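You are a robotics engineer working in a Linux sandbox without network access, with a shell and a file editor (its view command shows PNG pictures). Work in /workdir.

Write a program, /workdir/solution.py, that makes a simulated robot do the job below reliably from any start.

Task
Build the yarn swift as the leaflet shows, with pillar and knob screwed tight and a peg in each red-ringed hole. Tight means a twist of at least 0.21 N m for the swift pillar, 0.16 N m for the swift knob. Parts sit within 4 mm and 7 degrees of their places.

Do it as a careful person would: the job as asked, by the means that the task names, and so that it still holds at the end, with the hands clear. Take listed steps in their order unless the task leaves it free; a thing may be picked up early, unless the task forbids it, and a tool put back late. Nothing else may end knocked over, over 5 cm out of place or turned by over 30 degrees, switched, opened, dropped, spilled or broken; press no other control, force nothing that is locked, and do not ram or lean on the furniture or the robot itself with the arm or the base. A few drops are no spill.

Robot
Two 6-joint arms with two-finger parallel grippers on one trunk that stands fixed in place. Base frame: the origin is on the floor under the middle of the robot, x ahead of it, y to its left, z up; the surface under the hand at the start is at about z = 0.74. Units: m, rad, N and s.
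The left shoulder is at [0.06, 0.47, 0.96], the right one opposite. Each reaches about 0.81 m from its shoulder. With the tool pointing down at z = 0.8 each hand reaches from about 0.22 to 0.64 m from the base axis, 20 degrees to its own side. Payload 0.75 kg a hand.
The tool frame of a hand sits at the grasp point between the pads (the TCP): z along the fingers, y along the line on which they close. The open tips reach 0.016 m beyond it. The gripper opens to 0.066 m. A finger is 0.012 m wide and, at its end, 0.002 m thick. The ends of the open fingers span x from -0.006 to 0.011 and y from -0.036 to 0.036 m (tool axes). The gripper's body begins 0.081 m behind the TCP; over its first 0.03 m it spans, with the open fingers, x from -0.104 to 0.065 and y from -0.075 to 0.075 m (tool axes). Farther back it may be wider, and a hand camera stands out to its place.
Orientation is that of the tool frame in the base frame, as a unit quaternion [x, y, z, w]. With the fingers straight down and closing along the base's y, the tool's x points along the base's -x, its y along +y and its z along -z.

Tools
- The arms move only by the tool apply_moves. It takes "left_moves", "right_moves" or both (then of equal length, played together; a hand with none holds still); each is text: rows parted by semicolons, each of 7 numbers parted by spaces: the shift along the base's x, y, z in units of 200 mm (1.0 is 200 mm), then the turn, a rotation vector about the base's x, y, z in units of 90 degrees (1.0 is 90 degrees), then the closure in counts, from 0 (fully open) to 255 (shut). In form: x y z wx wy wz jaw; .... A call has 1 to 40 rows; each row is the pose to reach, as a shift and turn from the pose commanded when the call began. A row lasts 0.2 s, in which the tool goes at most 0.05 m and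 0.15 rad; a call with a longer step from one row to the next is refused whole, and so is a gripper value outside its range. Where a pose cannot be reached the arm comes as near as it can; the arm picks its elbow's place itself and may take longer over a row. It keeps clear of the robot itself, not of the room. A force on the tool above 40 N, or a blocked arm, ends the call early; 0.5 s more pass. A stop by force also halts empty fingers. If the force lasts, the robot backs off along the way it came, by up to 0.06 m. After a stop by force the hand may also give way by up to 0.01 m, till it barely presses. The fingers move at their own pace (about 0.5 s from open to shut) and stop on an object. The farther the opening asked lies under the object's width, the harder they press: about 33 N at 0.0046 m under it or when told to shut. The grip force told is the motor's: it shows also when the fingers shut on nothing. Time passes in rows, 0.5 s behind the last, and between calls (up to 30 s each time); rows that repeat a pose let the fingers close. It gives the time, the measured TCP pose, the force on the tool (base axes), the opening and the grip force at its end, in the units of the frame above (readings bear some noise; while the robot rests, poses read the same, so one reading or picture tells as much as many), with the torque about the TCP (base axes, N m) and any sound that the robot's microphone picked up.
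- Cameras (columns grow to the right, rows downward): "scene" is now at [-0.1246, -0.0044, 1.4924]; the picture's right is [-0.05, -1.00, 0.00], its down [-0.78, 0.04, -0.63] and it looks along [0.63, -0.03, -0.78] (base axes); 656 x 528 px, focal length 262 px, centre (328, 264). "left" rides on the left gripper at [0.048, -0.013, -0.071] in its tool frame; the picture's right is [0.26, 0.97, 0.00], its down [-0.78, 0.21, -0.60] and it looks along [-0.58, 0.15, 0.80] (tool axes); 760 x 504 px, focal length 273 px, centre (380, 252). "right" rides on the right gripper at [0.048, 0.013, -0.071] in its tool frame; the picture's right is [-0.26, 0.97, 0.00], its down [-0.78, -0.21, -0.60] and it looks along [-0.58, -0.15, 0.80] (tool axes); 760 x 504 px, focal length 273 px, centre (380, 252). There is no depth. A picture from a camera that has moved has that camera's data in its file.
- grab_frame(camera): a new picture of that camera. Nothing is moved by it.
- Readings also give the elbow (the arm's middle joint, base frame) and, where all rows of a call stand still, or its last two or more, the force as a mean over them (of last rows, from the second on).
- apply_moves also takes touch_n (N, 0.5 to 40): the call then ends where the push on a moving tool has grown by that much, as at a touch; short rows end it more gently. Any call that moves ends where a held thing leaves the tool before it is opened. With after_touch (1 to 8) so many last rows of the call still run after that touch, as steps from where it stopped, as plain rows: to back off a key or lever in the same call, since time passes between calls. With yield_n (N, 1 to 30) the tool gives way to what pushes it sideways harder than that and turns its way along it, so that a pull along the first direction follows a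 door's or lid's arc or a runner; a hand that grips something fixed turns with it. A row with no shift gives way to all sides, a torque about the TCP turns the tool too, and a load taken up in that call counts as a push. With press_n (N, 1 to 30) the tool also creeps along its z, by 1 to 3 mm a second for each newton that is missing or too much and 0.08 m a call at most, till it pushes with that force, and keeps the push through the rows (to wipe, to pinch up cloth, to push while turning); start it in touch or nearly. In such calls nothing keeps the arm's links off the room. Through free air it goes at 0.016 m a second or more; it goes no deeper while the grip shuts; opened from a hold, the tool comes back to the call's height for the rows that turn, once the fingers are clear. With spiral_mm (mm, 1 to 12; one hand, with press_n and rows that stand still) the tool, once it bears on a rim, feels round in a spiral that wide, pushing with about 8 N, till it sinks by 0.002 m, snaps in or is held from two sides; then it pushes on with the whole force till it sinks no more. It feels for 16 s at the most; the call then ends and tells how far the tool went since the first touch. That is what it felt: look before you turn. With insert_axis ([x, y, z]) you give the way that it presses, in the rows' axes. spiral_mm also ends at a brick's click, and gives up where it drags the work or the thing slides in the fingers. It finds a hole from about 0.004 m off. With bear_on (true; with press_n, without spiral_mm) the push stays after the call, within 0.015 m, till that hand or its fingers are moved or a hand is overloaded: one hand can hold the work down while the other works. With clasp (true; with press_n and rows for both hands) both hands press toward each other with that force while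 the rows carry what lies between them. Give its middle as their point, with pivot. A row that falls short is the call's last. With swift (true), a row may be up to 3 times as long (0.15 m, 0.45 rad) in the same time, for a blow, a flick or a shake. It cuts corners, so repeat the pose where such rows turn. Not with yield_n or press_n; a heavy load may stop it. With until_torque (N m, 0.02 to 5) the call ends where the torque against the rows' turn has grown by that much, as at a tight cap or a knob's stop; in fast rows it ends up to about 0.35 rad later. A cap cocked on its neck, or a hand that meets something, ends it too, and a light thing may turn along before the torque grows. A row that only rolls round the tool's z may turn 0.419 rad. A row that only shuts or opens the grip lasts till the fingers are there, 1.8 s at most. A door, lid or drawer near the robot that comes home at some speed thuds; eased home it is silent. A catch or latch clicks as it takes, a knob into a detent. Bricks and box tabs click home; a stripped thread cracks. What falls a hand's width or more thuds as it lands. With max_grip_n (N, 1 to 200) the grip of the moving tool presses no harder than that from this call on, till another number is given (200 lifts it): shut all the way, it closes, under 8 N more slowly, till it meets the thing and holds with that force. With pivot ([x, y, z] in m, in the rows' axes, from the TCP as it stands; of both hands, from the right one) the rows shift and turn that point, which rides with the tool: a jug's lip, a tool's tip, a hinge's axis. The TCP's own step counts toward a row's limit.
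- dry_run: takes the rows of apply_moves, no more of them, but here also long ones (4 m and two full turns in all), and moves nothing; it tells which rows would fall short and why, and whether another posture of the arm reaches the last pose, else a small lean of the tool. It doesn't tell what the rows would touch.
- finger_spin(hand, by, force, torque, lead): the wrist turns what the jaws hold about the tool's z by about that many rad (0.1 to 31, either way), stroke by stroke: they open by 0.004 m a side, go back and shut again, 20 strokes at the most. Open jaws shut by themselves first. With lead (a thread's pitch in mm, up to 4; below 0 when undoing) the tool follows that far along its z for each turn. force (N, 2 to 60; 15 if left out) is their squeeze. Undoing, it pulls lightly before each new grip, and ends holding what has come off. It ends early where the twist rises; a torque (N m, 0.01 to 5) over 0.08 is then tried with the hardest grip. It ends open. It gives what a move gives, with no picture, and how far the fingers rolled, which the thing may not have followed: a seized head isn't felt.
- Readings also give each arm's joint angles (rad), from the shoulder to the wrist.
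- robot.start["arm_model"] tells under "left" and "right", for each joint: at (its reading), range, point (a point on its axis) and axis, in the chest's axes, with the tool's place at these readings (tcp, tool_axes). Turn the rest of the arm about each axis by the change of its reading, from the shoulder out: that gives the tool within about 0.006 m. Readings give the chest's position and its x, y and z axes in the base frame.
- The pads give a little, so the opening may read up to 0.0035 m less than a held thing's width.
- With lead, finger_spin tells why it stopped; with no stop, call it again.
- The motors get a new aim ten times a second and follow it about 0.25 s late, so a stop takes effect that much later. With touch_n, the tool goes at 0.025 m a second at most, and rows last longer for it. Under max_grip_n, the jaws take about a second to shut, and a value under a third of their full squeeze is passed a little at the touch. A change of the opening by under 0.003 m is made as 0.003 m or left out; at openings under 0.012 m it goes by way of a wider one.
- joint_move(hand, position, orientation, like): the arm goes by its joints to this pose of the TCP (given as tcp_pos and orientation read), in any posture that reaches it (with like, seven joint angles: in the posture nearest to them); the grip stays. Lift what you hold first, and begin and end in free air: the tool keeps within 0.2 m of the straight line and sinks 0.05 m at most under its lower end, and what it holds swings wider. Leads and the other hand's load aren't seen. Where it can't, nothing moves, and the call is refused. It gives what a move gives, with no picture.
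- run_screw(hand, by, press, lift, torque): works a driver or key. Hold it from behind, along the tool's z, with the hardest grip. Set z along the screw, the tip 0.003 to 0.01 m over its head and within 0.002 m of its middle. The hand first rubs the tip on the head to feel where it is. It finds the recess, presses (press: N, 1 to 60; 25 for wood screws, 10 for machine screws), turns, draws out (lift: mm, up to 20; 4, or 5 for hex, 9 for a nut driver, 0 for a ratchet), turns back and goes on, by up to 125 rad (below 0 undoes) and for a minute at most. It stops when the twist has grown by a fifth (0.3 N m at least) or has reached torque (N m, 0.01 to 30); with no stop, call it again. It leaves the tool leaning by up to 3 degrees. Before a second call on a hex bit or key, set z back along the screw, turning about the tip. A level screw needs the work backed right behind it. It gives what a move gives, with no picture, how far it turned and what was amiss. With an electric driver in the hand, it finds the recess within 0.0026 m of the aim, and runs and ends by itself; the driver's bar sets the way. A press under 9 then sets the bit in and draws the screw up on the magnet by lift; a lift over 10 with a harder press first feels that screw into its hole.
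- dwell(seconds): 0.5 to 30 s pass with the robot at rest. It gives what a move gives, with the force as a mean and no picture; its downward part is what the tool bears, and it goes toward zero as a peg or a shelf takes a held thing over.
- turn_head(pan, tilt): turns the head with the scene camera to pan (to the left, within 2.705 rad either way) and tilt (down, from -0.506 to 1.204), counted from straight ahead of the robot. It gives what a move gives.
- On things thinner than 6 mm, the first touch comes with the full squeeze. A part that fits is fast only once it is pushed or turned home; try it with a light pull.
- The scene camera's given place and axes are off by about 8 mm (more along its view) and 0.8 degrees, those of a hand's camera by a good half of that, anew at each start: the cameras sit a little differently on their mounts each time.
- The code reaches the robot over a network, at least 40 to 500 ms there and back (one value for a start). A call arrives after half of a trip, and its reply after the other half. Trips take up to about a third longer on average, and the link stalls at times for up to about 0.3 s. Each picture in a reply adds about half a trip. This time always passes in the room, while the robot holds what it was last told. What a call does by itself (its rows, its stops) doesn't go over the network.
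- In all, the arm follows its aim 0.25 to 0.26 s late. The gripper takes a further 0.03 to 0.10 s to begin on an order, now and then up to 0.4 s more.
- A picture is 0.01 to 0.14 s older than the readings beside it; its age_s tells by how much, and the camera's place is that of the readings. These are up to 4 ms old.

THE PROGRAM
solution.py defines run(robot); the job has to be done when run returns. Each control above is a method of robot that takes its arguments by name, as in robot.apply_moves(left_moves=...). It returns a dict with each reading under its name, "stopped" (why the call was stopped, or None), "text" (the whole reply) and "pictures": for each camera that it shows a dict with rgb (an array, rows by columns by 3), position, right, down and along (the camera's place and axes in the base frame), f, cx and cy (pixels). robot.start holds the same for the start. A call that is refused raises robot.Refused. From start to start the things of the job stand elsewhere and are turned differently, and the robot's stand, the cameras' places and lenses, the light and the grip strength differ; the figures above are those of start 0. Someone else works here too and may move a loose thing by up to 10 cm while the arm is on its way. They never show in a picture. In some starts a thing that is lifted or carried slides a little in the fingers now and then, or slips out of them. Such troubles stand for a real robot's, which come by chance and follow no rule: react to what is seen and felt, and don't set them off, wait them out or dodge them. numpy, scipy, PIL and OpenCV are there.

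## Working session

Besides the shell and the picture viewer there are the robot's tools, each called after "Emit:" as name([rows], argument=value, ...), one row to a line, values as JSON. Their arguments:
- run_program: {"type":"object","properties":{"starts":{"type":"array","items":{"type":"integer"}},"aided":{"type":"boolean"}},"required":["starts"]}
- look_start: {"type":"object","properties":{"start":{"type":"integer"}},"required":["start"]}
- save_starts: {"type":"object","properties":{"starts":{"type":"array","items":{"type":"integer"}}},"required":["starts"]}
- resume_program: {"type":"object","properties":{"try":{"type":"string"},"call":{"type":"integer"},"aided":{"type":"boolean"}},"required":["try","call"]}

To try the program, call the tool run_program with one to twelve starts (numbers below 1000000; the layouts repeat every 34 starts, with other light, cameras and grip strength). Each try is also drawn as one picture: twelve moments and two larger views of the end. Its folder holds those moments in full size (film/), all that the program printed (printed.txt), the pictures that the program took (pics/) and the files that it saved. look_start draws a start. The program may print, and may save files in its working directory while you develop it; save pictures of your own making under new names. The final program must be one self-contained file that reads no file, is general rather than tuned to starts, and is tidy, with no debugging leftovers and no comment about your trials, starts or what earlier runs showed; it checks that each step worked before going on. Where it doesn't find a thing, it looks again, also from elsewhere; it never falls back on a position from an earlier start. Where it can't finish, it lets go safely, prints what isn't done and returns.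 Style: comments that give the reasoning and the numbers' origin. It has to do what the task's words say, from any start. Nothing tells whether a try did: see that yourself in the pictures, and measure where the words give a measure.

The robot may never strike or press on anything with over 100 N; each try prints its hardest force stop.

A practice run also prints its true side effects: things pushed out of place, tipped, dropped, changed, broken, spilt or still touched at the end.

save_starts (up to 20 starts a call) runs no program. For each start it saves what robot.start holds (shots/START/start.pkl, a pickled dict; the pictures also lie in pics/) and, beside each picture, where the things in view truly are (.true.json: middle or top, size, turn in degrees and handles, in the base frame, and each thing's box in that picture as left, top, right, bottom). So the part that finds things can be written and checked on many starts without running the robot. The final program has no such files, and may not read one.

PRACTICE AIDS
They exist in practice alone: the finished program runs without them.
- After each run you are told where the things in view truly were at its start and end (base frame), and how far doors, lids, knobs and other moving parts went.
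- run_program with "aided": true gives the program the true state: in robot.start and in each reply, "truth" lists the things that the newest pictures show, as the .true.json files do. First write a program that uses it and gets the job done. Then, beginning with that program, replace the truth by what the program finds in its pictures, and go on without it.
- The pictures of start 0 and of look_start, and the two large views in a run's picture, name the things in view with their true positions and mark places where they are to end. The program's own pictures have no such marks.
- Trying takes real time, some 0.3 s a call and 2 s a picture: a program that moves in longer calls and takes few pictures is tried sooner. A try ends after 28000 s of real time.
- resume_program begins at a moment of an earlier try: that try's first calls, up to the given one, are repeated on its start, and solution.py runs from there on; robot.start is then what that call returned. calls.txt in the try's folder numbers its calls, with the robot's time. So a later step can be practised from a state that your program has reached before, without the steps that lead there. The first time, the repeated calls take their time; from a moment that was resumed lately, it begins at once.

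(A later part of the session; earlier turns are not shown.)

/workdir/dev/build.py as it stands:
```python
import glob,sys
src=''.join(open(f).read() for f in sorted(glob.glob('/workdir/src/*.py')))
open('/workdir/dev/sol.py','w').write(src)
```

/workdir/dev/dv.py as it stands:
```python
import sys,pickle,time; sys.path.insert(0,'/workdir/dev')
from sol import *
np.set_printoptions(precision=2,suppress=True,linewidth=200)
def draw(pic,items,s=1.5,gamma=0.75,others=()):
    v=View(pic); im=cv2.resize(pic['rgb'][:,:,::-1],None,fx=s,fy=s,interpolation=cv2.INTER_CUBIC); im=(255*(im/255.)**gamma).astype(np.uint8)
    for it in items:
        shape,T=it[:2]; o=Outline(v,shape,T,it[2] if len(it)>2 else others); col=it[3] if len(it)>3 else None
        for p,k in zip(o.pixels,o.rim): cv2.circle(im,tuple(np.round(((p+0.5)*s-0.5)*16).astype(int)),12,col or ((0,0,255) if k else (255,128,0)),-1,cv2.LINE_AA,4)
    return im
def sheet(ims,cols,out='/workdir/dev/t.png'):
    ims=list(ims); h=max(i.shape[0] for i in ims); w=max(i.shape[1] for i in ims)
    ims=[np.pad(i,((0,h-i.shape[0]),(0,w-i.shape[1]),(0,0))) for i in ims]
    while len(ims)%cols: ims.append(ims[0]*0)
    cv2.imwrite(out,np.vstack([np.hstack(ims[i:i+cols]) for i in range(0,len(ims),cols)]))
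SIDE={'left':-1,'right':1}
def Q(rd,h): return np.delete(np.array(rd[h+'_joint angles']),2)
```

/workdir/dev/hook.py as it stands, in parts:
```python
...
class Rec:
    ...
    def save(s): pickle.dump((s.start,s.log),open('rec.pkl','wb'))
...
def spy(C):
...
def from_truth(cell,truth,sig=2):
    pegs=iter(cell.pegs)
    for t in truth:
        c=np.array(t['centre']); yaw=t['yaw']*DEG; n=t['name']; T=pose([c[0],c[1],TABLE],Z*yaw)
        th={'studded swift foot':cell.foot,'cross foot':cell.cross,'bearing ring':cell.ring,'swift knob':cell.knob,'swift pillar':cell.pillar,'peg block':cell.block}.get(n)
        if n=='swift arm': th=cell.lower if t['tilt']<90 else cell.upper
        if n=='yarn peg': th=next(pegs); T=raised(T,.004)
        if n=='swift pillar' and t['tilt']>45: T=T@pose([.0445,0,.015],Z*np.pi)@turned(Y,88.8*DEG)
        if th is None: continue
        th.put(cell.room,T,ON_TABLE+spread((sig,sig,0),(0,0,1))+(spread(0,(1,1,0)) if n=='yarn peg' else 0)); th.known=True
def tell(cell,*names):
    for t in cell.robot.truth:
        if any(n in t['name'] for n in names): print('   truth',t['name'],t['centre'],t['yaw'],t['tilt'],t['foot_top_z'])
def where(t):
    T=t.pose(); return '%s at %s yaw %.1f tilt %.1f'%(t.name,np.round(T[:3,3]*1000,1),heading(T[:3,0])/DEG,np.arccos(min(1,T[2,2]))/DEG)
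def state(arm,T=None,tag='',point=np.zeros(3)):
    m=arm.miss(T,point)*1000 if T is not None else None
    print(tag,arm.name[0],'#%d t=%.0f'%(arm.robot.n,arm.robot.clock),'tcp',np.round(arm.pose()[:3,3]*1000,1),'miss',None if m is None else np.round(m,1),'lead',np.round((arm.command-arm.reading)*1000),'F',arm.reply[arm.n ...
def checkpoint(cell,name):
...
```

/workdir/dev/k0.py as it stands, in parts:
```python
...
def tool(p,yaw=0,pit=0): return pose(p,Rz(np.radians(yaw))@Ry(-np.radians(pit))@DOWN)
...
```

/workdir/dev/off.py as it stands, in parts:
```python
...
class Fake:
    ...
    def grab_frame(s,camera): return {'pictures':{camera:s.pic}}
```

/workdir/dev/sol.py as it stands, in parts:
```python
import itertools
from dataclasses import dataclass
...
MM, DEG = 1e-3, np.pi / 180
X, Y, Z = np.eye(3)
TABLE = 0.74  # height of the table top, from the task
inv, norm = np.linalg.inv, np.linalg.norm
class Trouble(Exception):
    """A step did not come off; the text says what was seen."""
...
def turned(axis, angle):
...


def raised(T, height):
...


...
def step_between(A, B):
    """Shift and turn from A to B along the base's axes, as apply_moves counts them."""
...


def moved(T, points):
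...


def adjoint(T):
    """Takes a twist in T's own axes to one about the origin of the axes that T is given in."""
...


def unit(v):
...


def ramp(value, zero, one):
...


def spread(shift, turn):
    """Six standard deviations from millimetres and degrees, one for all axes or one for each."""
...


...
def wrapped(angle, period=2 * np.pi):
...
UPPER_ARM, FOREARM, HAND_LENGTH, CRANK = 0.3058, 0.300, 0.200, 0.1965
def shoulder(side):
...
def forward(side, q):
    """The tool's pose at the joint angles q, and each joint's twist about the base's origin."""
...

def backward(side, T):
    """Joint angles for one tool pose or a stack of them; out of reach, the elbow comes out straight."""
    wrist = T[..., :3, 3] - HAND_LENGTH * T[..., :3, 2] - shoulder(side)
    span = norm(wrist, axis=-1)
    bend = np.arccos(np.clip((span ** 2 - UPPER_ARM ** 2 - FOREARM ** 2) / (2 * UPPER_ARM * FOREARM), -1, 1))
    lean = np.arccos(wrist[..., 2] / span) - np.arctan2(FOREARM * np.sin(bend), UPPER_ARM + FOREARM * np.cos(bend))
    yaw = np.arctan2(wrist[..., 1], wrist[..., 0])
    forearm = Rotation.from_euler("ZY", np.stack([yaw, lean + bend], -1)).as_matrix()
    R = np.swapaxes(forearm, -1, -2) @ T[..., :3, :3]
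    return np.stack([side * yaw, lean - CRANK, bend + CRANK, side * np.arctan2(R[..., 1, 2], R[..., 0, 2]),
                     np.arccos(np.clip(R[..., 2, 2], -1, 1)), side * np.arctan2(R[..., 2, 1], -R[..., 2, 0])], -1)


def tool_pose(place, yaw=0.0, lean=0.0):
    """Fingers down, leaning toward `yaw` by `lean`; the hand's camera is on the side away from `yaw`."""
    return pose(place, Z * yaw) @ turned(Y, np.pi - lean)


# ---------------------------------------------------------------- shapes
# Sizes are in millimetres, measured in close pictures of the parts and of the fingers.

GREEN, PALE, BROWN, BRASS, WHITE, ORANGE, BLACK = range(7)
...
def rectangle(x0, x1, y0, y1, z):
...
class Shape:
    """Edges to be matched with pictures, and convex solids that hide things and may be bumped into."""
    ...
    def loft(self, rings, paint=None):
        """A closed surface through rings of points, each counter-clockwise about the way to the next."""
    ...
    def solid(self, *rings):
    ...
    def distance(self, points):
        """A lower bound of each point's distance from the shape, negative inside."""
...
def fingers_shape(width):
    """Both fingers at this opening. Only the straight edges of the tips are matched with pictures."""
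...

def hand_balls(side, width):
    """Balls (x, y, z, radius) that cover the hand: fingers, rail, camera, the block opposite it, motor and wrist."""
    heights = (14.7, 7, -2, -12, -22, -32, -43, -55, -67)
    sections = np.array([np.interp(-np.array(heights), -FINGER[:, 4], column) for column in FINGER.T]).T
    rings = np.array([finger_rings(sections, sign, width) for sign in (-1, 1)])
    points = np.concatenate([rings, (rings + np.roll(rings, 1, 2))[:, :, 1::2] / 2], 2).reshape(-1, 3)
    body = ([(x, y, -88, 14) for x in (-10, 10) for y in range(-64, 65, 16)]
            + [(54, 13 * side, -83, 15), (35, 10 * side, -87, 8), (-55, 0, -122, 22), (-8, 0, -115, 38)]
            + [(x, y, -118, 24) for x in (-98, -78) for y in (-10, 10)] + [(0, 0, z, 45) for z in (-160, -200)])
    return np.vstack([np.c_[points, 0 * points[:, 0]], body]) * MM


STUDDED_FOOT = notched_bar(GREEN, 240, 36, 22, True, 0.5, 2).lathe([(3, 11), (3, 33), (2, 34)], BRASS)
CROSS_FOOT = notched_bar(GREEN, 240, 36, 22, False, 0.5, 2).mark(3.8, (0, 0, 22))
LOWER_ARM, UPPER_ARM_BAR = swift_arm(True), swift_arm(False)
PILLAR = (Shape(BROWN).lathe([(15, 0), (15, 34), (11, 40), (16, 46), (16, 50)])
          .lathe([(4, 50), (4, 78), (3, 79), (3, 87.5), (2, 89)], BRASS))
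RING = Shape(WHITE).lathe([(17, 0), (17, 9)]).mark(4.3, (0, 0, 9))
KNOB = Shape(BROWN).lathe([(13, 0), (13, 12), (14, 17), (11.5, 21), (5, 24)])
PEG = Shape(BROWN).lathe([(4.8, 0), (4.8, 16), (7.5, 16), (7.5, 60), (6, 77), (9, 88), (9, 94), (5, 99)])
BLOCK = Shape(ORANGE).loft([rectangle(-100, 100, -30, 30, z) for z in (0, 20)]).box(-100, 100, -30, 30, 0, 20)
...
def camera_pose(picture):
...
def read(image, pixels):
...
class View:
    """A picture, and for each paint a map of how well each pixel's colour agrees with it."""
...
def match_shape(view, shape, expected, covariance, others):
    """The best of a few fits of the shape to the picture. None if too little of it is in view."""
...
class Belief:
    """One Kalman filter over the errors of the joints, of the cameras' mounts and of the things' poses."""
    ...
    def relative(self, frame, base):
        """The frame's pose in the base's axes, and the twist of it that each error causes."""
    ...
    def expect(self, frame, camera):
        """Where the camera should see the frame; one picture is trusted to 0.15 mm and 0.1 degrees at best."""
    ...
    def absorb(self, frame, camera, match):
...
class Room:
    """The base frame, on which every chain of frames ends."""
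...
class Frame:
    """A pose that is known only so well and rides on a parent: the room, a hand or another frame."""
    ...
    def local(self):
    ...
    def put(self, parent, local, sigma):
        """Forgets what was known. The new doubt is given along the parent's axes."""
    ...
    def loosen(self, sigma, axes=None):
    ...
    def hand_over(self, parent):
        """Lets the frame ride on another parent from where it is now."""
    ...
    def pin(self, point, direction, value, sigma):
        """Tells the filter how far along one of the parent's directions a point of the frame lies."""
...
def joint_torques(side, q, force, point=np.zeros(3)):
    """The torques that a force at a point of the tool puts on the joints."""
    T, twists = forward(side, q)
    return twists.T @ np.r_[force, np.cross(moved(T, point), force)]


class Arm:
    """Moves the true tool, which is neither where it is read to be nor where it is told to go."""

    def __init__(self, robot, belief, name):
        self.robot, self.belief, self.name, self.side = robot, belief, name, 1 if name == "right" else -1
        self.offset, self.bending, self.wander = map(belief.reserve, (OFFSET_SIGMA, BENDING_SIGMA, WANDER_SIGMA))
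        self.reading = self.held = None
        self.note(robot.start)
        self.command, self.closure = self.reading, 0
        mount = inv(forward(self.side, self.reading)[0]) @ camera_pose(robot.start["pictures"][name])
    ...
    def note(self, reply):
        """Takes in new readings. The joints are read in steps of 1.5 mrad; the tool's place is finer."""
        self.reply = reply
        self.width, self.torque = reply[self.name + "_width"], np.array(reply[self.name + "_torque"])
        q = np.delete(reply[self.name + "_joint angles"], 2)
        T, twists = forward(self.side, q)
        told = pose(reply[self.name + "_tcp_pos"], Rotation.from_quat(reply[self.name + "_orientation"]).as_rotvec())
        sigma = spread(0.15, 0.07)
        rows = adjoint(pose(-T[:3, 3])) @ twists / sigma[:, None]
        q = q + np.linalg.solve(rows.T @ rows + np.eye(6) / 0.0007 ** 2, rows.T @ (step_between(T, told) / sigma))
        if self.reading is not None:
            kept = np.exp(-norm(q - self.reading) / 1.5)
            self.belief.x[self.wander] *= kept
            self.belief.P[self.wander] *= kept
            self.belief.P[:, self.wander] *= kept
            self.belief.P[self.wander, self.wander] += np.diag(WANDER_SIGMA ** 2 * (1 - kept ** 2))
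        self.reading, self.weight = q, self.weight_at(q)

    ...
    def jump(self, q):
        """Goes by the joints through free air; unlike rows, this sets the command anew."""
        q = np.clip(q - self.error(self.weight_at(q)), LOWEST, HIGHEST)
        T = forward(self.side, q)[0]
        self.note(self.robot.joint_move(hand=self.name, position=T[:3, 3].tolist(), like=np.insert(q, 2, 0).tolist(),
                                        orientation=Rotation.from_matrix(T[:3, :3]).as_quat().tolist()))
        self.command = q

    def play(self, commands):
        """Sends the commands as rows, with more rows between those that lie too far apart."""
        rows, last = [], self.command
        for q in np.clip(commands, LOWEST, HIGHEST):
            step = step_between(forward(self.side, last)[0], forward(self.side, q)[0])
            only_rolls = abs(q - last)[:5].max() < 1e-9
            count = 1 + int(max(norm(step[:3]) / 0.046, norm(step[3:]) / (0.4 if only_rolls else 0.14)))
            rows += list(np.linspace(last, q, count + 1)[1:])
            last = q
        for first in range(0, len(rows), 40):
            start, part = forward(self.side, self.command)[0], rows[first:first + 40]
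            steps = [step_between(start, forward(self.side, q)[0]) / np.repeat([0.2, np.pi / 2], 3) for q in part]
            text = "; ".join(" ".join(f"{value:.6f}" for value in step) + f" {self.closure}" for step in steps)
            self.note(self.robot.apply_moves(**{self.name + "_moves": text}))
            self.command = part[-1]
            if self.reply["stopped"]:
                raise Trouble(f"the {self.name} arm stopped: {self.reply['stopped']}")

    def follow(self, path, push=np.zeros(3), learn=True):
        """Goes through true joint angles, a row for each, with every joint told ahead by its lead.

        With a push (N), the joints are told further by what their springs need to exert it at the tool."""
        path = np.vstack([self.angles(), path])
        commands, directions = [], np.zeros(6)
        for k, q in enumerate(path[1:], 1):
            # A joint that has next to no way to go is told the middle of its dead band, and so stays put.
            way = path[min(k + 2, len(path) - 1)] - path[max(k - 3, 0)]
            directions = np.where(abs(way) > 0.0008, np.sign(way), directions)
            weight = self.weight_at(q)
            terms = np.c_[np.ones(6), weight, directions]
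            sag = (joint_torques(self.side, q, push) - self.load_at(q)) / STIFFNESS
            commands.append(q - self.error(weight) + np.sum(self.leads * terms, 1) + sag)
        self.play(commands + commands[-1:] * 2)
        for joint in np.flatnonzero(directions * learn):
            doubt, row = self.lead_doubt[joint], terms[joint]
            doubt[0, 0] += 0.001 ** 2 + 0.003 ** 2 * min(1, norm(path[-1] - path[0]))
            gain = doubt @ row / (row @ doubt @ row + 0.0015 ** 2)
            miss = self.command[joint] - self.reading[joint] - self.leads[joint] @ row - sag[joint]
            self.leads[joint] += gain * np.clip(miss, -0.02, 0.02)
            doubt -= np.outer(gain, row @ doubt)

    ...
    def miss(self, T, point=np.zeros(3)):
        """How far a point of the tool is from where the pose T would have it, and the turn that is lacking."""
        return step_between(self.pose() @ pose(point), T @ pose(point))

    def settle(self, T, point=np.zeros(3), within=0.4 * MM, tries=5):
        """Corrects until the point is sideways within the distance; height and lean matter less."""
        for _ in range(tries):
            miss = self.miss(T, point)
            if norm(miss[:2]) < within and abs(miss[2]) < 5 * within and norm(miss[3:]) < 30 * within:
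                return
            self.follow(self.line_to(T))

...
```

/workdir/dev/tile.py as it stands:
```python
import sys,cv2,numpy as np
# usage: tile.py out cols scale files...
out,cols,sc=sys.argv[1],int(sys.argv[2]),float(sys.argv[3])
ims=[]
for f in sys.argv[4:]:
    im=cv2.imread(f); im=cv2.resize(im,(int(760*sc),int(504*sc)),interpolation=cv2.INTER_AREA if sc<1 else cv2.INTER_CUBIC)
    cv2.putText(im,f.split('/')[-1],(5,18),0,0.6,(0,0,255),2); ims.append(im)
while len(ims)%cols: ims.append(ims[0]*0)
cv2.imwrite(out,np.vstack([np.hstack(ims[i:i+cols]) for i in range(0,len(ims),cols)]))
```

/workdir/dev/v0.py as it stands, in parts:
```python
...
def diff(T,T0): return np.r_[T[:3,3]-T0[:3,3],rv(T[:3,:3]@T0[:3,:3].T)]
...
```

```bash
cd /workdir; export OMP_NUM_THREADS=1
python3 - <<'E'
s=open('src/10_geometry.py').read()
a=s.index('def backward(side, T):'); b=s.index('def tool_pose')
s=s[:a]+'''def linkage(side, q):
    """The tool's poses and the elbow's places for a stack of joint angles."""
    upper, fore = (Rotation.from_euler("ZY", np.c_[side * q[:, 0], pitch]) for pitch in (q[:, 1] + CRANK, q[:, 1] + q[:, 2]))
    hand = fore * Rotation.from_euler("ZYZ", q[:, 3:] * [side, 1, side])
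    elbow = shoulder(side) + upper.apply(UPPER_ARM * Z)
    T = np.tile(np.eye(4), (len(q), 1, 1))
    T[:, :3, :3], T[:, :3, 3] = hand.as_matrix(), elbow + fore.apply(FOREARM * Z) + hand.apply(HAND_LENGTH * Z)
    return T, elbow


def backward(side, T):
    """Both sets of joint angles, wrist up and wrist down, for a stack of tool poses.

    Out of reach, the elbow comes out straight."""
    wrist = T[:, :3, 3] - HAND_LENGTH * T[:, :3, 2] - shoulder(side)
    span = norm(wrist, axis=1)
    bend = np.arccos(np.clip((span ** 2 - UPPER_ARM ** 2 - FOREARM ** 2) / (2 * UPPER_ARM * FOREARM), -1, 1))
    lean = np.arccos(wrist[:, 2] / span) - np.arctan2(FOREARM * np.sin(bend), UPPER_ARM + FOREARM * np.cos(bend))
    yaw = np.arctan2(wrist[:, 1], wrist[:, 0])
    R = np.swapaxes(Rotation.from_euler("ZY", np.c_[yaw, lean + bend]).as_matrix(), 1, 2) @ T[:, :3, :3]
    return np.array([np.c_[side * yaw, lean - CRANK, bend + CRANK, side * np.arctan2(flip * R[:, 1, 2], flip * R[:, 0, 2]),
                           flip * np.arccos(np.clip(R[:, 2, 2], -1, 1)),
                           side * np.arctan2(flip * R[:, 2, 1], -flip * R[:, 2, 0])] for flip in (1, -1)])


def near_angles(side, T, like):
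    """The joint angles for each of the poses that are nearest to `like`, without a turn of the roll joints."""
    apart = wrapped(backward(side, T) - like)
    return like + apart[abs(apart).sum(2).argmin(0), np.arange(len(T))]


'''+s[b:]
open('src/10_geometry.py','w').write(s)
E
cat > src/40_arm.py <<'E'
# ---------------------------------------------------------------- one arm

FULL_OPENING = 0.066
# The joints are springs (N m per rad) with dry friction, so a joint comes to rest short of its command.
# These figures were read off the force and angle readings; the arm refines the last two as it moves.
STIFFNESS = np.array([80, 80, 70, 30, 30, 15.0])
DEAD_BAND = np.array([5, 13, 9, 3, 3, 5]) * 1e-3
DROOP = np.array([0, -3, -2.5, 0, 0, 0]) * 1e-3  # rad for each N m of the hand's weight
# The true angles differ from their readings by a constant, by some bending, and by a rest that wanders.
OFFSET_SIGMA = np.array([25, 25, 25, 40, 40, 40]) * 1e-3
BENDING_SIGMA = np.array([1, 3, 4, 8, 8, 1]) * 1e-3
WANDER_SIGMA = np.array([1.5, 1.5, 2, 3, 3, 3]) * 1e-3
# The joints' ranges, cut where the arm would leave the table's room, stretch out straight or fold onto itself.
LOWEST = np.array([-0.9, -1.7, CRANK + 0.15, -3.03, -1.8, -3.03])
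HIGHEST = np.array([1.9, 1.21, 2.8, 3.03, 2.17, 3.03])


def joint_torques(side, q, force, point=np.zeros(3)):
    """The torques that a force at a point of the tool puts on the joints."""
    T, twists = forward(side, q)
    return twists.T @ np.r_[force, np.cross(moved(T, point), force)]


class Arm:
    """Moves the true tool, which is neither where it is read to be nor where it is told to go."""

    def __init__(self, robot, belief, name):
        self.robot, self.belief, self.name, self.side = robot, belief, name, 1 if name == "right" else -1
        self.offset, self.bending, self.wander = map(belief.reserve, (OFFSET_SIGMA, BENDING_SIGMA, WANDER_SIGMA))
        self.reading = self.held = None
        self.note(robot.start)
        self.command, self.closure = self.reading, 0
        mount = inv(forward(self.side, self.reading)[0]) @ camera_pose(robot.start["pictures"][name])
        self.camera = Frame(self, mount, spread(4.5, 0.3))  # the task's figures for the mount
        # For each joint, its lead = bias + droop * weight + dead band * direction, as a small Kalman filter.
        self.leads = np.c_[np.zeros(6), DROOP, DEAD_BAND]
        self.lead_doubt = np.array([np.diag([0.005, 0.002, 0.4 * band]) ** 2 for band in DEAD_BAND])

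    def note(self, reply):
        """Takes in new readings. The joints are read in steps of 1.5 mrad; the tool's place is finer."""
        self.reply = reply
        self.width, self.torque = reply[self.name + "_width"], np.array(reply[self.name + "_torque"])
        q = np.delete(reply[self.name + "_joint angles"], 2)
        T, twists = forward(self.side, q)
        told = pose(reply[self.name + "_tcp_pos"], Rotation.from_quat(reply[self.name + "_orientation"]).as_rotvec())
        sigma = spread(0.15, 0.07)
        rows = adjoint(pose(-T[:3, 3])) @ twists / sigma[:, None]
        q = q + np.linalg.solve(rows.T @ rows + np.eye(6) / 0.0007 ** 2, rows.T @ (step_between(T, told) / sigma))
        if self.reading is not None:
            kept = np.exp(-norm(q - self.reading) / 1.5)
            self.belief.x[self.wander] *= kept
            self.belief.P[self.wander] *= kept
            self.belief.P[:, self.wander] *= kept
            self.belief.P[self.wander, self.wander] += np.diag(WANDER_SIGMA ** 2 * (1 - kept ** 2))
        self.reading, self.weight = q, self.weight_at(q)

    def load_at(self, q):
        if self.held is None:
            return np.zeros(6)
        return joint_torques(self.side, q, -self.held.weight * Z, moved(self.held.local(), self.held.shape.centre))

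    def weight_at(self, q):
        return joint_torques(self.side, q, -11 * Z, -0.12 * Z) + self.load_at(q)

    def error(self, weight):
        x = self.belief.x
        return x[self.offset] + x[self.wander] + x[self.bending] * weight

    def angles(self):
        return self.reading + self.error(self.weight)

    def pose(self):
        return forward(self.side, self.angles())[0]

    def twists(self):
        joints, twists = forward(self.side, self.angles())[1], np.zeros((6, len(self.belief.x)))
        twists[:, self.offset] = twists[:, self.wander] = joints
        twists[:, self.bending] = joints * self.weight
        return twists

    def strain(self, q):
        """A cost for each posture: it grows near a joint's end and near a straight wrist, and is infinite there."""
        told = q - self.error(self.weight)
        room = np.minimum(told - LOWEST, HIGHEST - told) / [0.1, 0.04, 0.1, 0.2, 0.08, 0.15]
        room = np.concatenate([room, abs(told[..., 4:5]) / 0.2], -1)
        return np.where(room.min(-1) > 1, np.sum(ramp(room, 3, 1) ** 2, -1), np.inf)

    def jump(self, q):
        """Goes by the joints through free air; unlike rows, this sets the command anew."""
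        q = np.clip(q - self.error(self.weight_at(q)), LOWEST, HIGHEST)
        T = forward(self.side, q)[0]
        self.note(self.robot.joint_move(hand=self.name, position=T[:3, 3].tolist(), like=np.insert(q, 2, 0).tolist(),
                                        orientation=Rotation.from_matrix(T[:3, :3]).as_quat().tolist()))
        self.command = q
        self.check_arrival()

    def check_arrival(self):
        if self.reply["stopped"] or "out of reach" in self.reply["text"]:
            self.command = self.reading
            raise Trouble(f"the {self.name} arm did not get there: {self.reply['stopped'] or 'out of reach'}")

    def play(self, commands):
        """Sends the commands as rows, with more rows between those that lie too far apart."""
        rows, last = [], self.command
        for q in np.clip(commands, LOWEST, HIGHEST):
            step = step_between(forward(self.side, last)[0], forward(self.side, q)[0])
            turn = abs(q - last)[5] / 0.4 if abs(q - last)[:5].max() < 1e-9 else abs(q - last).sum() / 0.14
            rows += list(np.linspace(last, q, 2 + int(max(norm(step[:3]) / 0.046, turn)))[1:])
            last = q
        for first in range(0, len(rows), 40):
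            start, part = forward(self.side, self.command)[0], rows[first:first + 40]
            steps = [step_between(start, forward(self.side, q)[0]) / np.repeat([0.2, np.pi / 2], 3) for q in part]
            text = "; ".join(" ".join(f"{value:.6f}" for value in step) + f" {self.closure}" for step in steps)
            self.note(self.robot.apply_moves(**{self.name + "_moves": text}))
            self.command = part[-1]
            self.check_arrival()

    def follow(self, path, push=np.zeros(3), learn=True):
        """Goes through true joint angles, a row for each, with every joint told ahead by its lead.

        With a push (N), the joints are told further by what their springs need to exert it at the tool."""
        path = np.vstack([self.angles(), path])
        commands, directions = [], np.zeros(6)
        for k, q in enumerate(path[1:], 1):
            # A joint that has next to no way to go is told the middle of its dead band, and so stays put.
            way = path[min(k + 2, len(path) - 1)] - path[max(k - 3, 0)]
            directions = np.where(abs(way) > 0.0008, np.sign(way), directions)
            weight = self.weight_at(q)
            terms = np.c_[np.ones(6), weight, directions]
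            sag = (joint_torques(self.side, q, push) - self.load_at(q)) / STIFFNESS
            commands.append(q - self.error(weight) + np.sum(self.leads * terms, 1) + sag)
        self.play(commands + commands[-1:] * 2)
        for joint in np.flatnonzero(directions * learn):
            doubt, row = self.lead_doubt[joint], terms[joint]
            doubt[0, 0] += 0.001 ** 2 + 0.003 ** 2 * min(1, norm(path[-1] - path[0]))
            gain = doubt @ row / (row @ doubt @ row + 0.0015 ** 2)
            miss = self.command[joint] - self.reading[joint] - self.leads[joint] @ row - sag[joint]
            self.leads[joint] += gain * np.clip(miss, -0.02, 0.02)
            doubt -= np.outer(gain, row @ doubt)

    def angles_for(self, poses):
        return near_angles(self.side, np.reshape(poses, (-1, 4, 4)), self.angles())

    def slide(self, T, pace=0.012, **options):
        """Goes straight to a pose nearby, by so many metres a row at most, and slows down before it."""
        start = self.pose()
        step = step_between(start, T)
        count = 1 + int(1.5 * max(norm(step[:3]), norm(step[3:]) / 10) / pace)
        shares = np.sin(np.linspace(0, np.pi / 2, count + 1)[1:])
        back = pose(-start[:3, 3]) @ start
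        self.follow(self.angles_for([pose(start[:3, 3] + s * step[:3], s * step[3:]) @ back for s in shares]), **options)

    def miss(self, T, point=np.zeros(3)):
        """How far a point of the tool is from where the pose T would have it, and the turn that is lacking."""
        return step_between(self.pose() @ pose(point), T @ pose(point))

    def settle(self, T, point=np.zeros(3), within=0.4 * MM, tries=5):
        """Corrects until the point is sideways within the distance; height and lean matter less."""
        for _ in range(tries):
            miss = self.miss(T, point)
            if norm(miss[:2]) < within and abs(miss[2]) < 3 * within and norm(miss[3:]) < 30 * within:
                return
            self.slide(T)

    def grip(self, width):
        self.closure = int(np.clip(round(255 * (1 - width / FULL_OPENING)), 0, 255))
        self.play([self.command] * 3)


E
cat > src/45_parts.py <<'E'
# ---------------------------------------------------------------- the parts and how they can be held

TIP = np.array([3.4, 0, 14.7])  # the middle of a finger's end, in the tool's axes (mm)


@dataclass(eq=False)
class Grip:
    tool: np.ndarray  # the tool's pose in the part's axes
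    width: float
    cost: float


def grip(point, in_tool, lean, width, cost=0.0):
    """The grip that has a point of the part at a given place between the fingers (mm, degrees)."""
    return Grip(tool_pose(np.array(point) * MM, 0, lean * DEG) @ pose(-np.array(in_tool) * MM), width * MM, cost)


def bar_grips(width):
    """Beside the notch, so that the fingers clear the bar that crosses there. Leaning gives a longer reach."""
    return [grip((along, 0, 7), TIP, lean, width, cost)
            for along, lean, cost in ((31, 0, 0), (-33, 0, 0.2), (31, -25, 0.5), (-33, 20, 0.4), (-33, 40, 0.8))]


def flat_grips(width, height, leans):
    """For a low round part, with the fingers' lower corners at the given height."""
    return [grip((0, 0, height + abs(5 * np.sin(lean * DEG))), TIP * [lean != 0, 1, 1], lean, width, abs(lean) / 50)
            for lean in leans]


def lying(height, tilt):
    return pose(Z * height * MM) @ turned(Y, tilt * DEG)


class Thing(Frame):
    """A part with its weight (N), its grips, the poses it can rest in, and the turns that leave it looking alike."""

    def __init__(self, room, name, shape, symmetry, weight=0.0, grips=(), rests=()):
        super().__init__(room, np.eye(4), np.ones(6))
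        self.name, self.shape, self.balls, self.weight, self.grips = name, shape, shape.balls(), weight, grips
        self.rests, self.round = [np.eye(4), *rests], symmetry > 2
        self.spins = np.array([turned(Z, k * 2 * np.pi / symmetry) for k in range(symmetry)])
        self.known = False


def make_things(room):
    # The pillar lies on its side. A grip at 45 degrees or so to its axis can hold it both lying and standing.
    pillar_grips = [grip((0, 0, 27), (0, 0, 9), 0, 30)] + [
        grip((0, 0, 24), (3, 0, 8), lean, 30, cost) for lean, cost in ((25, 0.3), (55, 0.5), (-42, 0.5), (90, 0), (-90, 0), (-65, 0.3))]
    peg_grips = [grip((0, 0, 52), (3, 0, 8), lean, 15, cost) for lean, cost in ((40, 0), (55, 0.2), (-40, 0.3), (90, 0), (-90, 0))]
    return [Thing(room, "studded foot", STUDDED_FOOT, 2, 1.1, bar_grips(36)),
            Thing(room, "cross foot", CROSS_FOOT, 2, 1.1, bar_grips(36)),
            Thing(room, "pillar", PILLAR, 24, 0.35, pillar_grips, [lying(15, 88.8)]),
            Thing(room, "bearing ring", RING, 24, 0.1, flat_grips(34, 2, (0, 20, 40))),
            Thing(room, "lower arm", LOWER_ARM, 2, 1.0, bar_grips(30)),
            Thing(room, "upper arm", UPPER_ARM_BAR, 2, 1.0, bar_grips(30)),
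            Thing(room, "knob", KNOB, 24, 0.1, flat_grips(26, 6, (0, 20, 40))),
            Thing(room, "peg block", BLOCK, 2),
            Thing(room, "leaflet", LEAFLET, 2),
            *(Thing(room, f"peg {number}", PEG, 24, 0.1, peg_grips, [lying(6, 88)]) for number in (1, 2, 3, 4))]


E
cat > src/50_cell.py <<'E'
# ---------------------------------------------------------------- the workplace

ON_TABLE = spread((0, 0, 0.2), (0.1, 0.1, 0))  # how truly a thing lies on the table


class Cell:
    """The robot, the things, and the pictures that keep track of them."""

    def __init__(self, robot):
        self.robot, self.belief = robot, Belief()
        self.room = Room(self.belief)
        self.left, self.right = self.arms = [Arm(robot, self.belief, name) for name in ("left", "right")]
        self.things = make_things(self.room)
        (self.foot, self.cross, self.pillar, self.ring, self.lower, self.upper, self.knob,
         self.block, self.leaflet, *self.pegs) = self.things
        for arm in self.arms:
            self.find_fingers(arm, View(robot.start["pictures"][arm.name]))

    def find_fingers(self, arm, view):
        """Where the fingers appear tells how the camera sits on the hand."""
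        T, _, covariance = self.belief.expect(arm, arm.camera)
        match = match_shape(view, fingers_shape(arm.width), T, covariance, [])
        found = match is not None and match.support > 0.8
        if found:
            self.belief.absorb(arm, arm.camera, match)
        return found

    def match(self, view, camera, thing):
        back = inv(camera.pose())
        others = [(other.shape, back @ other.pose(), MM) for other in self.things if other.known and other is not thing]
        others += [(fingers_shape(arm.width), back @ arm.pose(), 0.7 * MM) for arm in self.arms if arm.camera is camera]
        T, _, covariance = self.belief.expect(thing, camera)
        return match_shape(view, thing.shape, T, covariance, others)

    def confirm(self, view, camera, thing):
        """True if the picture shows the thing about where it is believed to be, which is then refined."""
        match = self.match(view, camera, thing)
        if match is None:
            return None
        good = match.support > 0.65 and (match.colour > 0.5 or thing is self.ring) and match.surprise < 5
        if good:
            self.belief.absorb(thing, camera, match)
        return good

    def look(self, arm, within=0.4):
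        view = View(self.robot.grab_frame(camera=arm.name)["pictures"][arm.name])
        eye = arm.camera.pose()[:3, 3]
        near = [(norm(moved(t.pose(), t.shape.centre) - eye), t) for t in self.things if t.known and t is not self.leaflet]
        near = sorted(((t.shape.radius / distance, t) for distance, t in near if distance < within), key=lambda p: -p[0])
        return {thing: self.confirm(view, arm.camera, thing) for _, thing in near}

    def obstacles(self, *left_out):
        return [(t.shape, t.pose()) for t in self.things if t.known and t not in left_out]


E
cat > src/60_plan.py <<'E'
# ---------------------------------------------------------------- planning moves

SPARE = 0.016  # the fingers open by this much more than a part is wide
FAR = 0.04  # gaps are measured up to this size


def gaps_to(obstacles, points, radii):
    """For each row of balls, the smallest gap between them and the obstacles."""
    gaps = np.full(len(points), FAR)
    lows = points[..., 2] - radii
    for shape, T in obstacles:
        corners = moved(T, np.vstack(shape.corners))
        rows, balls = np.nonzero(lows < corners[:, 2].max() + FAR)
        near = norm(points[rows, balls] - moved(T, shape.centre), axis=1) < shape.radius + radii[balls] + FAR
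        rows, balls = rows[near], balls[near]
        np.minimum.at(gaps, rows, shape.distance(moved(inv(T), points[rows, balls])) - radii[balls])
    return gaps


def clearance(arm, q, opening, obstacles, load=np.zeros((0, 4))):
    """For each posture, the smallest gap that hand, forearm and load (balls in the tool's axes) leave."""
    T, elbow = linkage(arm.side, q)
    balls = np.vstack([hand_balls(arm.side, opening), load])
    wrist = moved(T, -HAND_LENGTH * Z[None])
    points = np.concatenate([moved(T, balls[:, :3]), wrist + np.c_[[0.2, 0.4, 0.6]] * (elbow[:, None] - wrist)], 1)
    radii = np.r_[balls[:, 3], [0.045] * 3]
    # The fingers' ends may come down to the table. The robot keeps its hands 47 mm from the edge of its platform
    # and 125 mm from the arm's column, as dry_run tells.
    table = points[..., 2] - radii - TABLE + np.where(radii > 0, 0, 6 * MM)
    platform = np.hypot(np.maximum(points[..., 0] - 0.18, 0), np.maximum(points[..., 2] - 0.76, 0)) - radii - 0.048
    column = norm(points[:, :-3, :2] - shoulder(arm.side)[:2], axis=2) - radii[:-3] - 0.125
    return np.min([gaps_to(obstacles, points, radii), table.min(1), platform.min(1), column.min(1)], 0)


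def best_posture(arm, tools, opening, obstacles, lift=0.06):
    """The cost of the best of the tool poses, and its joint angles; the hand comes straight down onto it."""
    q = backward(arm.side, tools).reshape(-1, 6)
    tools = np.tile(tools, (2, 1, 1))
    # Fingers that close aslant would roll a lying part away.
    cost = arm.strain(q) + 0.05 * abs(q[:, 3:]).sum(1) + np.where(abs(tools[:, 2, 1]) < 0.2, 3 * abs(tools[:, 2, 1]), np.inf)
    q, tools, cost = (values[np.isfinite(cost)] for values in (q, tools, cost))
    if not len(q):
        return np.inf, None
    path = np.array([q] + [near_angles(arm.side, raised(tools, share * lift), q) for share in (0.4, 1)])
    gap = clearance(arm, path.reshape(-1, 6), opening, obstacles).reshape(3, -1).min(0)
    cost += arm.strain(path[1:]).max(0) + np.where(gap > 1.5 * MM, 4 * MM / np.maximum(gap, MM), np.inf)
    return cost.min(), q[cost.argmin()]


def hold_cost(arm, thing, hold, T, obstacles):
    return hold.cost + best_posture(arm, T @ thing.spins @ hold.tool, hold.width + SPARE, obstacles)[0]


def free_route(arm, goal, obstacles, load):
    """Joint angles to pass through on the way to the goal: as few as keep hand and load clear of everything."""
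    start = arm.angles()

    def vias(q):
        T = forward(arm.side, q)[0]
        inward = unit((shoulder(arm.side) - T[:3, 3]) * [1, 1, 0])
        poses = np.array([pose(pull * inward + max(0, height - T[2, 3]) * Z) @ T
                          for height in (0.88, 0.94, 1.0, 1.06) for pull in (0, 0.05, 0.11)])
        options = near_angles(arm.side, poses, q)
        return [[]] + [[via] for via in options[((options > LOWEST) & (options < HIGHEST)).all(1)] if norm(via - q) > 0.05]

    def sampled(corners):
        return np.vstack([np.linspace(a, b, 2 + int(abs(b - a).max() / 0.04)) for a, b in zip(corners, corners[1:])])

    ends = clearance(arm, np.array([start, goal]), arm.width, obstacles, load)
    routes = [np.array([start, *first, *last, goal]) for first in vias(start) for last in vias(goal)]
    best, widest = None, -np.inf
    for route in sorted(routes, key=lambda r: norm(np.diff(r[:, :3], axis=0), axis=1).sum() + 0.1 * len(r)):
        path = sampled(route)
        # The gap is to grow from what it is at the two ends to 3 cm, as the joints sag and cut corners.
        from_ends = norm(path[:, None] - route[[0, -1]], axis=2)
        wanted = np.minimum(0.03, (ends + 0.1 * from_ends).min(1) - 2 * MM)
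        spare = (clearance(arm, path, arm.width, obstacles, load) - wanted).min()
        if spare > widest:
            best, widest = route, spare
        if spare > 0:
            break
    if widest < -0.015:
        raise Trouble(f"there is no clear way for the {arm.name} arm")
    return best[1:]


def plan_carry(arms, thing, goal_costs, obstacles, spots):
    """The first stage of the cheapest way to bring a thing to its goal, setting it down twice at most.

    goal_costs has the cost of each arm and grip at the goal. Gives the arm, the grip and the spot, if any."""
    holds = [(arm, hold) for arm in arms for hold in thing.grips]
    first = np.array([hold_cost(arm, thing, hold, thing.pose(), obstacles) for arm, hold in holds])
    last = np.array([goal_costs.get(pair, np.inf) for pair in holds])
    best = ((first + last).min(), holds[(first + last).argmin()], None)
    if best[0] > 4 and len(spots):
        costs = np.array([[extra + hold_cost(arm, thing, hold, T, obstacles) for arm, hold in holds] for T, extra in spots])
        there, onward = first + costs, (costs + last).min(1)
        onward = np.minimum(onward, (costs + (costs + onward[:, None]).min(0)).min(1) + 3)
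        total = there + onward[:, None] + 3
        spot, pair = np.unravel_index(total.argmin(), total.shape)
        best = min(best, (total.min(), holds[pair], spots[spot][0]), key=lambda option: option[0])
    if not np.isfinite(best[0]):
        raise Trouble(f"no hand can take the {thing.name} where it has to go")
    return *best[1], best[2]


E
python3 - <<'E'
s=open('/workdir/src/20_shapes.py').read()
s=s.rstrip('\n')+'\nLEAFLET = Shape(WHITE).loft([[(x, -96, 0), (x, 96, 0), (x, 0, 265)] for x in (-210, 210)]).solid(\n    rectangle(-210, 210, -96, 96, 0), rectangle(-210, 210, -3, 3, 265))\n\n\n'
s=s.replace('def hand_balls','@functools.lru_cache(maxsize=200)\ndef hand_balls')
open('/workdir/src/20_shapes.py','w').write(s)
s=open('/workdir/src/10_geometry.py').read()
s=s.replace('import itertools','import functools\nimport itertools')
open('/workdir/src/10_geometry.py','w').write(s)
E
python3 dev/build.py; python3 -c "
import sys; sys.path.insert(0,'dev')
from sol import *
q=np.array([[.3,.4,1.5,.5,-.7,1.]]); T,e=linkage(-1,q); print(abs(T[0]-forward(-1,q[0])[0]).max(), backward(-1,T))
"; python3 dev/tile.py dev/t.png 2 1 runs/011_start5/ov/009.jpg runs/013_start5/ov/056.jpg runs/013_start5/ov/062.jpg runs/013_start5/ov/065.jpg
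```

```text
3.885780586188048e-16 [[[ 0.3         0.4         1.5        -2.64159265  0.7
   -2.14159265]]

 [[ 0.3         0.4         1.5         0.5        -0.7
    1.        ]]]
```

View /workdir/dev/t.png

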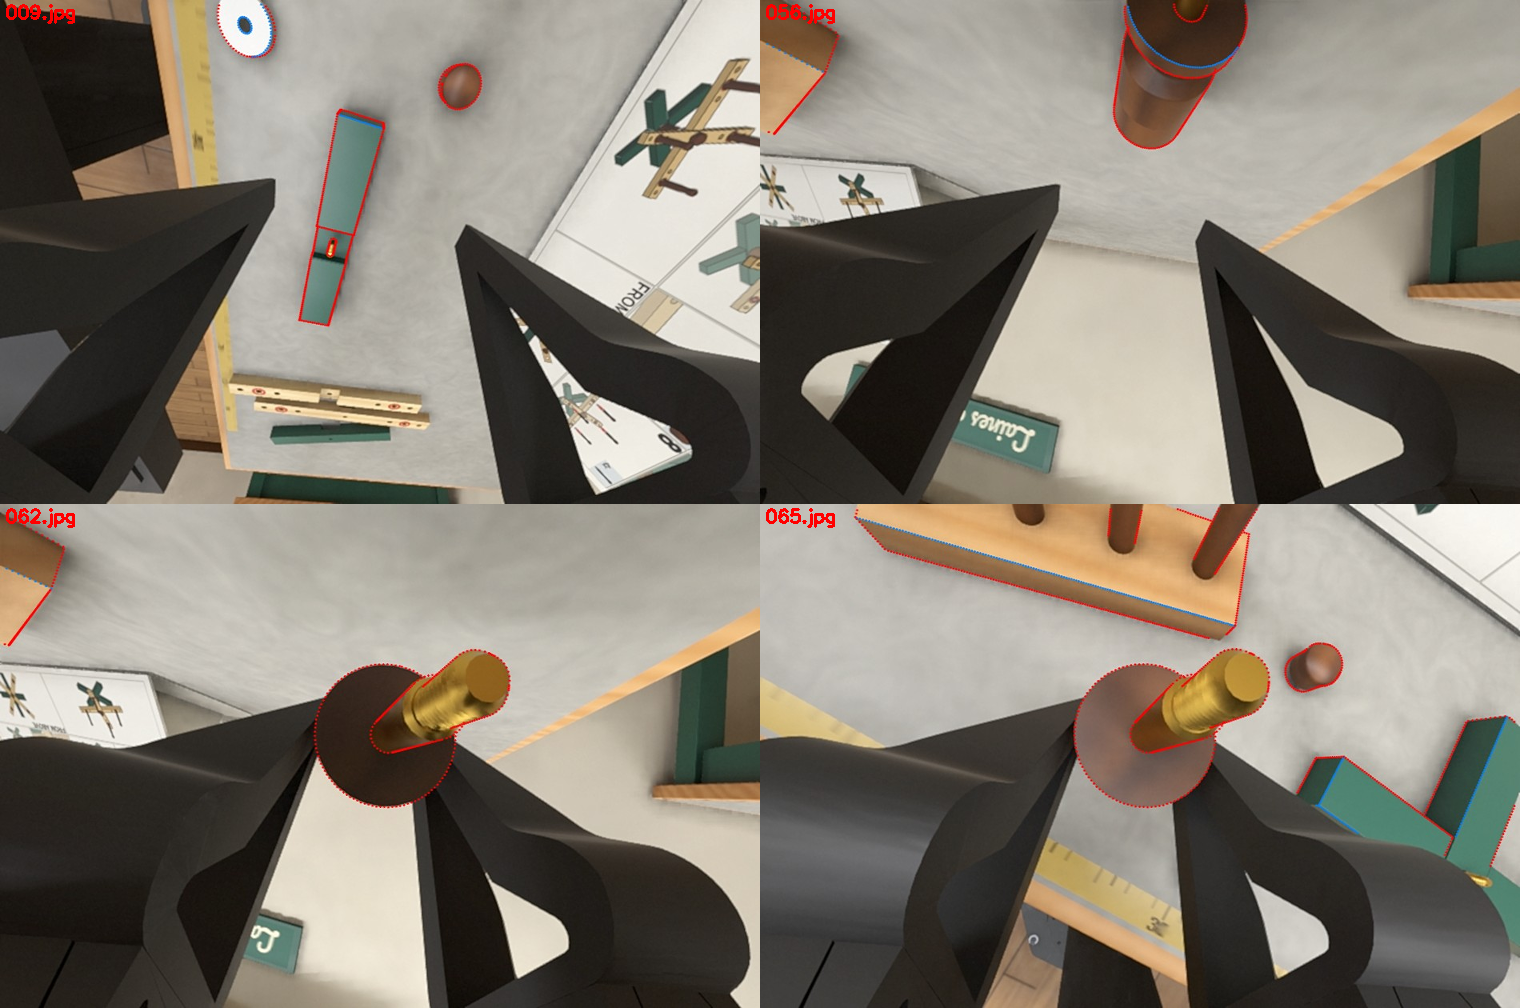

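```bash
cd /workdir; export OMP_NUM_THREADS=1
python3 - <<'E'
s=open('src/50_cell.py').read()
a=s.index('    def match(self'); b=s.index('    def obstacles')
s=s[:a]+'''    def match(self, view, camera, thing):
        back = inv(camera.pose())
        others = [(other.shape, back @ other.pose(), MM) for other in self.things if other.known and other is not thing]
        others += [(fingers_shape(arm.width), back @ arm.pose(), 0.7 * MM) for arm in self.arms if arm.camera is camera]
        T, _, covariance = self.belief.expect(thing, camera)
        return match_shape(view, thing.shape, T, covariance, others)

    def confirm(self, view, camera, thing):
        """True if the picture shows the thing about where it is believed to be, which is then refined."""
        match = self.match(view, camera, thing)
        if match is None:
            return None
        good = match.support > 0.7 and (match.colour > 0.5 or thing is self.ring) and match.surprise < 5
        if good:
            self.belief.absorb(thing, camera, match)
        return good

    def confirm_moved(self, view, camera, thing):
        """The same for a thing that may have slid in the fingers, or been nudged along with what it rides on."""
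        before = self.belief.P.copy()
        if thing.parent in self.arms:
            thing.loosen(spread((6, 0.5, 6), (4, 12, 4)))
        else:
            thing.root().loosen(spread((5, 5, 0), (0, 0, 5)))
        good = self.confirm(view, camera, thing)
        if not good:
            self.belief.P = before
        return good

    def look(self, arm, *wanted):
        """Refines all things near the hand in a new picture. True if it shows those that are wanted."""
        view = View(self.robot.grab_frame(camera=arm.name)["pictures"][arm.name])
        eye = arm.camera.pose()[:3, 3]
        sizes = {thing: thing.shape.radius / norm(thing.middle() - eye) for thing in self.things
                 if thing.known and thing is not self.leaflet and norm(thing.middle() - eye) < 0.4}
        seen = {thing: self.confirm(view, arm.camera, thing) for thing in sorted(sizes, key=sizes.get, reverse=True)}
        return all([seen.get(thing) or self.confirm_moved(view, arm.camera, thing) for thing in wanted])

'''+s[b:]
open('src/50_cell.py','w').write(s)
s=open('src/45_parts.py').read()
s=s.replace('''        self.known = False

''','''        self.known = False

    def middle(self):
        return moved(self.pose(), self.shape.centre)

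    def root(self):
        """The thing itself, or the one at the bottom of those that it is built onto."""
        return self.parent.root() if isinstance(self.parent, Thing) else self

''',1)
open('src/45_parts.py','w').write(s)
E
cat > src/70_skills.py <<'E'
# ---------------------------------------------------------------- handling one part

class Handler(Cell):
    """Takes parts, carries them and sets them down."""

    def load(self, arm):
        return np.zeros((0, 4)) if arm.held is None else np.c_[moved(arm.held.local(), arm.held.balls[:, :3]), arm.held.balls[:, 3]]

    def travel(self, arm, goal):
        for via in free_route(arm, goal, self.obstacles(arm.held), self.load(arm)):
            # Short stages keep joint_move on the line that was checked.
            for q in np.linspace(arm.angles(), via, 2 + int(abs(via - arm.angles())[:5].max() / 1.2))[1:]:
                arm.jump(q)

    def park(self, arm):
        """Off to its own side, clear of the other arm and of the head's view."""
        home = backward(arm.side, tool_pose((0.36, -0.58 * arm.side, 1.03))[None])[0, 0]
        if norm(arm.angles() - home) > 0.3:
            self.travel(arm, home)

    def hover(self, arm, q, height):
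        """Brings the hand to a height above the pose that it has at these joint angles."""
        self.park(self.arms[arm is self.left])
        self.travel(arm, near_angles(arm.side, raised(forward(arm.side, q)[0], height)[None], q)[0])

    def take(self, arm, thing, hold):
        opening = hold.width + SPARE
        _, q = best_posture(arm, thing.pose() @ thing.spins @ hold.tool, opening, self.obstacles(thing))
        tool = inv(thing.pose()) @ forward(arm.side, q)[0]
        arm.grip(opening)
        self.hover(arm, q, 0.06)
        for height in (0.025, 0):
            if not self.look(arm, thing):
                raise Trouble(f"the {thing.name} is not where it was")
            arm.slide(raised(thing.pose() @ tool, height))
        arm.settle(thing.pose() @ tool, within=MM, tries=2)
        arm.grip(0)
        # The pads give, and the fingers taper, so the opening reads up to 3.5 mm less than the part's width.
        if not -4 * MM < arm.width - hold.width < 2.5 * MM:
            raise Trouble(f"the fingers shut to {arm.width / MM:.0f} mm on the {thing.name}")
        arm.held = thing
        thing.hand_over(arm)
        thing.loosen(spread((1, 2, 1), (1.5, 2, 3)))
        thing.pin(moved(tool, TIP * MM), Y, 0, 0.4 * MM)
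        arm.slide(raised(arm.pose(), 0.05))
        if not self.look(arm, thing):
            raise Trouble(f"the {thing.name} is not seen in the fingers")

    def bring(self, arm, T, height):
        """Carries the held thing to a height above the pose T, turned as suits the arm. Gives that turn."""
        thing = arm.held
        _, q = best_posture(arm, T @ thing.spins @ inv(thing.local()), arm.width + SPARE, self.obstacles(thing), height)
        if q is None:
            raise Trouble(f"the {thing.name} cannot be brought there as it is held")
        spin = inv(T) @ forward(arm.side, q)[0] @ thing.local()
        self.hover(arm, q, height)
        return spin

    def let_go(self, arm):
        arm.held = None
        arm.grip(arm.width + SPARE)
        arm.slide(raised(arm.pose(), 0.06), 0.02)

    def put_down(self, arm, T):
        thing = arm.held
        spin = self.bring(arm, T, 0.05)
        self.look(arm, thing)
        tool = T @ spin @ inv(thing.local())
        arm.slide(raised(tool, 0.008))
        arm.slide(raised(tool, -MM), 0.004, learn=False)
        thing.put(self.room, T, ON_TABLE + spread((3, 3, 0), (0, 0, 3)))
        self.let_go(arm)
        if not self.look(arm, thing):
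            raise Trouble(f"the {thing.name} is not where it was put down")

    def spots(self, thing):
        """Free places on the table where the thing could be set down, each with a cost."""
        random = np.random.default_rng(0)
        places = random.uniform((0.30, -0.6, TABLE), (0.65, 0.6, TABLE), (300, 3))
        poses = np.array([pose(place, Z * random.uniform(0, 2 * np.pi)) @ thing.rests[k % len(thing.rests)]
                          for k, place in enumerate(places)])
        gaps = gaps_to(self.obstacles(thing), moved(poses, thing.balls[:, :3]), thing.balls[:, 3])
        return [(T, 0) for T in poses[gaps > 0.03][:80]]

    def fetch(self, thing, goal_costs):
        """Gets the thing into a hand and a grip that suit its goal, by way of the table if need be."""
        for _ in range(3):
            arm, hold, spot = plan_carry(self.arms, thing, goal_costs, self.obstacles(thing), self.spots(thing))
            self.take(arm, thing, hold)
            if spot is None:
                return arm
            self.put_down(arm, spot)
        raise Trouble(f"the {thing.name} could not be got into a fitting grip")

    def goal_costs(self, thing, T):
        return {(arm, hold): hold_cost(arm, thing, hold, T, self.obstacles(thing)) for arm in self.arms for hold in thing.grips}


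E
python3 dev/build.py
python3 - <<'E'
s=open('/workdir/dev/hook.py').read()
s=s.replace("'peg block':cell.block}","'peg block':cell.block,'leaflet':cell.leaflet}")
s=s.replace("T=T@pose([.0445,0,.015],Z*np.pi)@turned(Y,88.8*DEG)","T=T@pose([.0445,0,0],Z*np.pi)@cell.pillar.rests[1]")
s+='''
def trace(C,*names):
    for n in names:
        def wrap(f,n=n):
            def g(self,*a,**k):
                def show(v):
                    if isinstance(v,(Thing,Arm)): return v.name
                    if isinstance(v,Grip): return 'grip(lean %.0f at %s)'%(np.arctan2(v.tool[0,2],-v.tool[2,2])/DEG,np.round(v.tool[:3,3]*1000))
                    if isinstance(v,np.ndarray) and v.shape==(4,4): return 'T%s z%s'%(np.round(v[:3,3]*1000),np.round(v[:3,2],1))
                    return '' if isinstance(v,(dict,list)) or callable(v) else str(v)
                print('>> %s #%d t=%.0f'%(n,self.robot.n,self.robot.clock),' '.join(show(v) for v in a)); return f(self,*a,**k)
            return g
        setattr(C,n,wrap(getattr(C,n)))
def relsd(c,f,b):
    T,rows=c.belief.relative(f,b); return np.sqrt(np.diag(rows@c.belief.P@rows.T))*1000
'''
open('/workdir/dev/hook.py','w').write(s)
E
cat > solution.py <<'E'
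import sys; sys.path.insert(0,'/workdir/dev')
from hook import *
spy(Cell); trace(Handler,'take','put_down','bring')
def run(robot):
    robot=Rec(robot)
    try: go(robot)
    finally: robot.save()
def go(robot):
    c=Handler(robot); L,R=c.arms
    from_truth(c,robot.truth)
    for a in c.arms: c.park(a)
    for a,views in((R,[([.42,-.42,.93],0,0),([.40,-.08,.90],20,15)]),(L,[([.40,.1,.92],-90,0),([.40,.3,.95],0,0)])):
        for p,yaw,lean in views:
            c.travel(a,a.angles_for(tool_pose(p,yaw*DEG,lean*DEG))[0]); c.look(a)
        c.park(a)
    S=lambda: c.foot.pose()@turned(Z,np.pi/2)
    a=c.fetch(c.cross,c.goal_costs(c.cross,S()))
    spin=c.bring(a,S(),.065); seat=lambda h: raised(S()@spin,h)@inv(c.cross.local()); P=c.cross.local()[:3,3]
    c.look(a,c.cross,c.foot); a.slide(seat(.03)); c.look(a,c.cross,c.foot); a.settle(seat(.027),P); state(a,seat(.027),'near',P)
    a.slide(seat(-.001),.004,learn=False); state(a,seat(0),'down',P)
    c.cross.put(c.foot,turned(Z,np.pi/2),spread((.3,.3,.1),(.3,.3,.7))); c.foot.loosen(spread((1,1,0),(0,0,1))); c.let_go(a); c.look(a,c.foot); tell(c,'foot')
    S=lambda: raised(c.foot.pose(),.022)
    g={k:v for k,v in c.goal_costs(c.pillar,S()).items() if k[1] is c.pillar.grips[0]}; print(list(g.values()))
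    a=c.fetch(c.pillar,g); tell(c,'pillar')
    checkpoint(c,'c')
E
```

```text
(no output)
```

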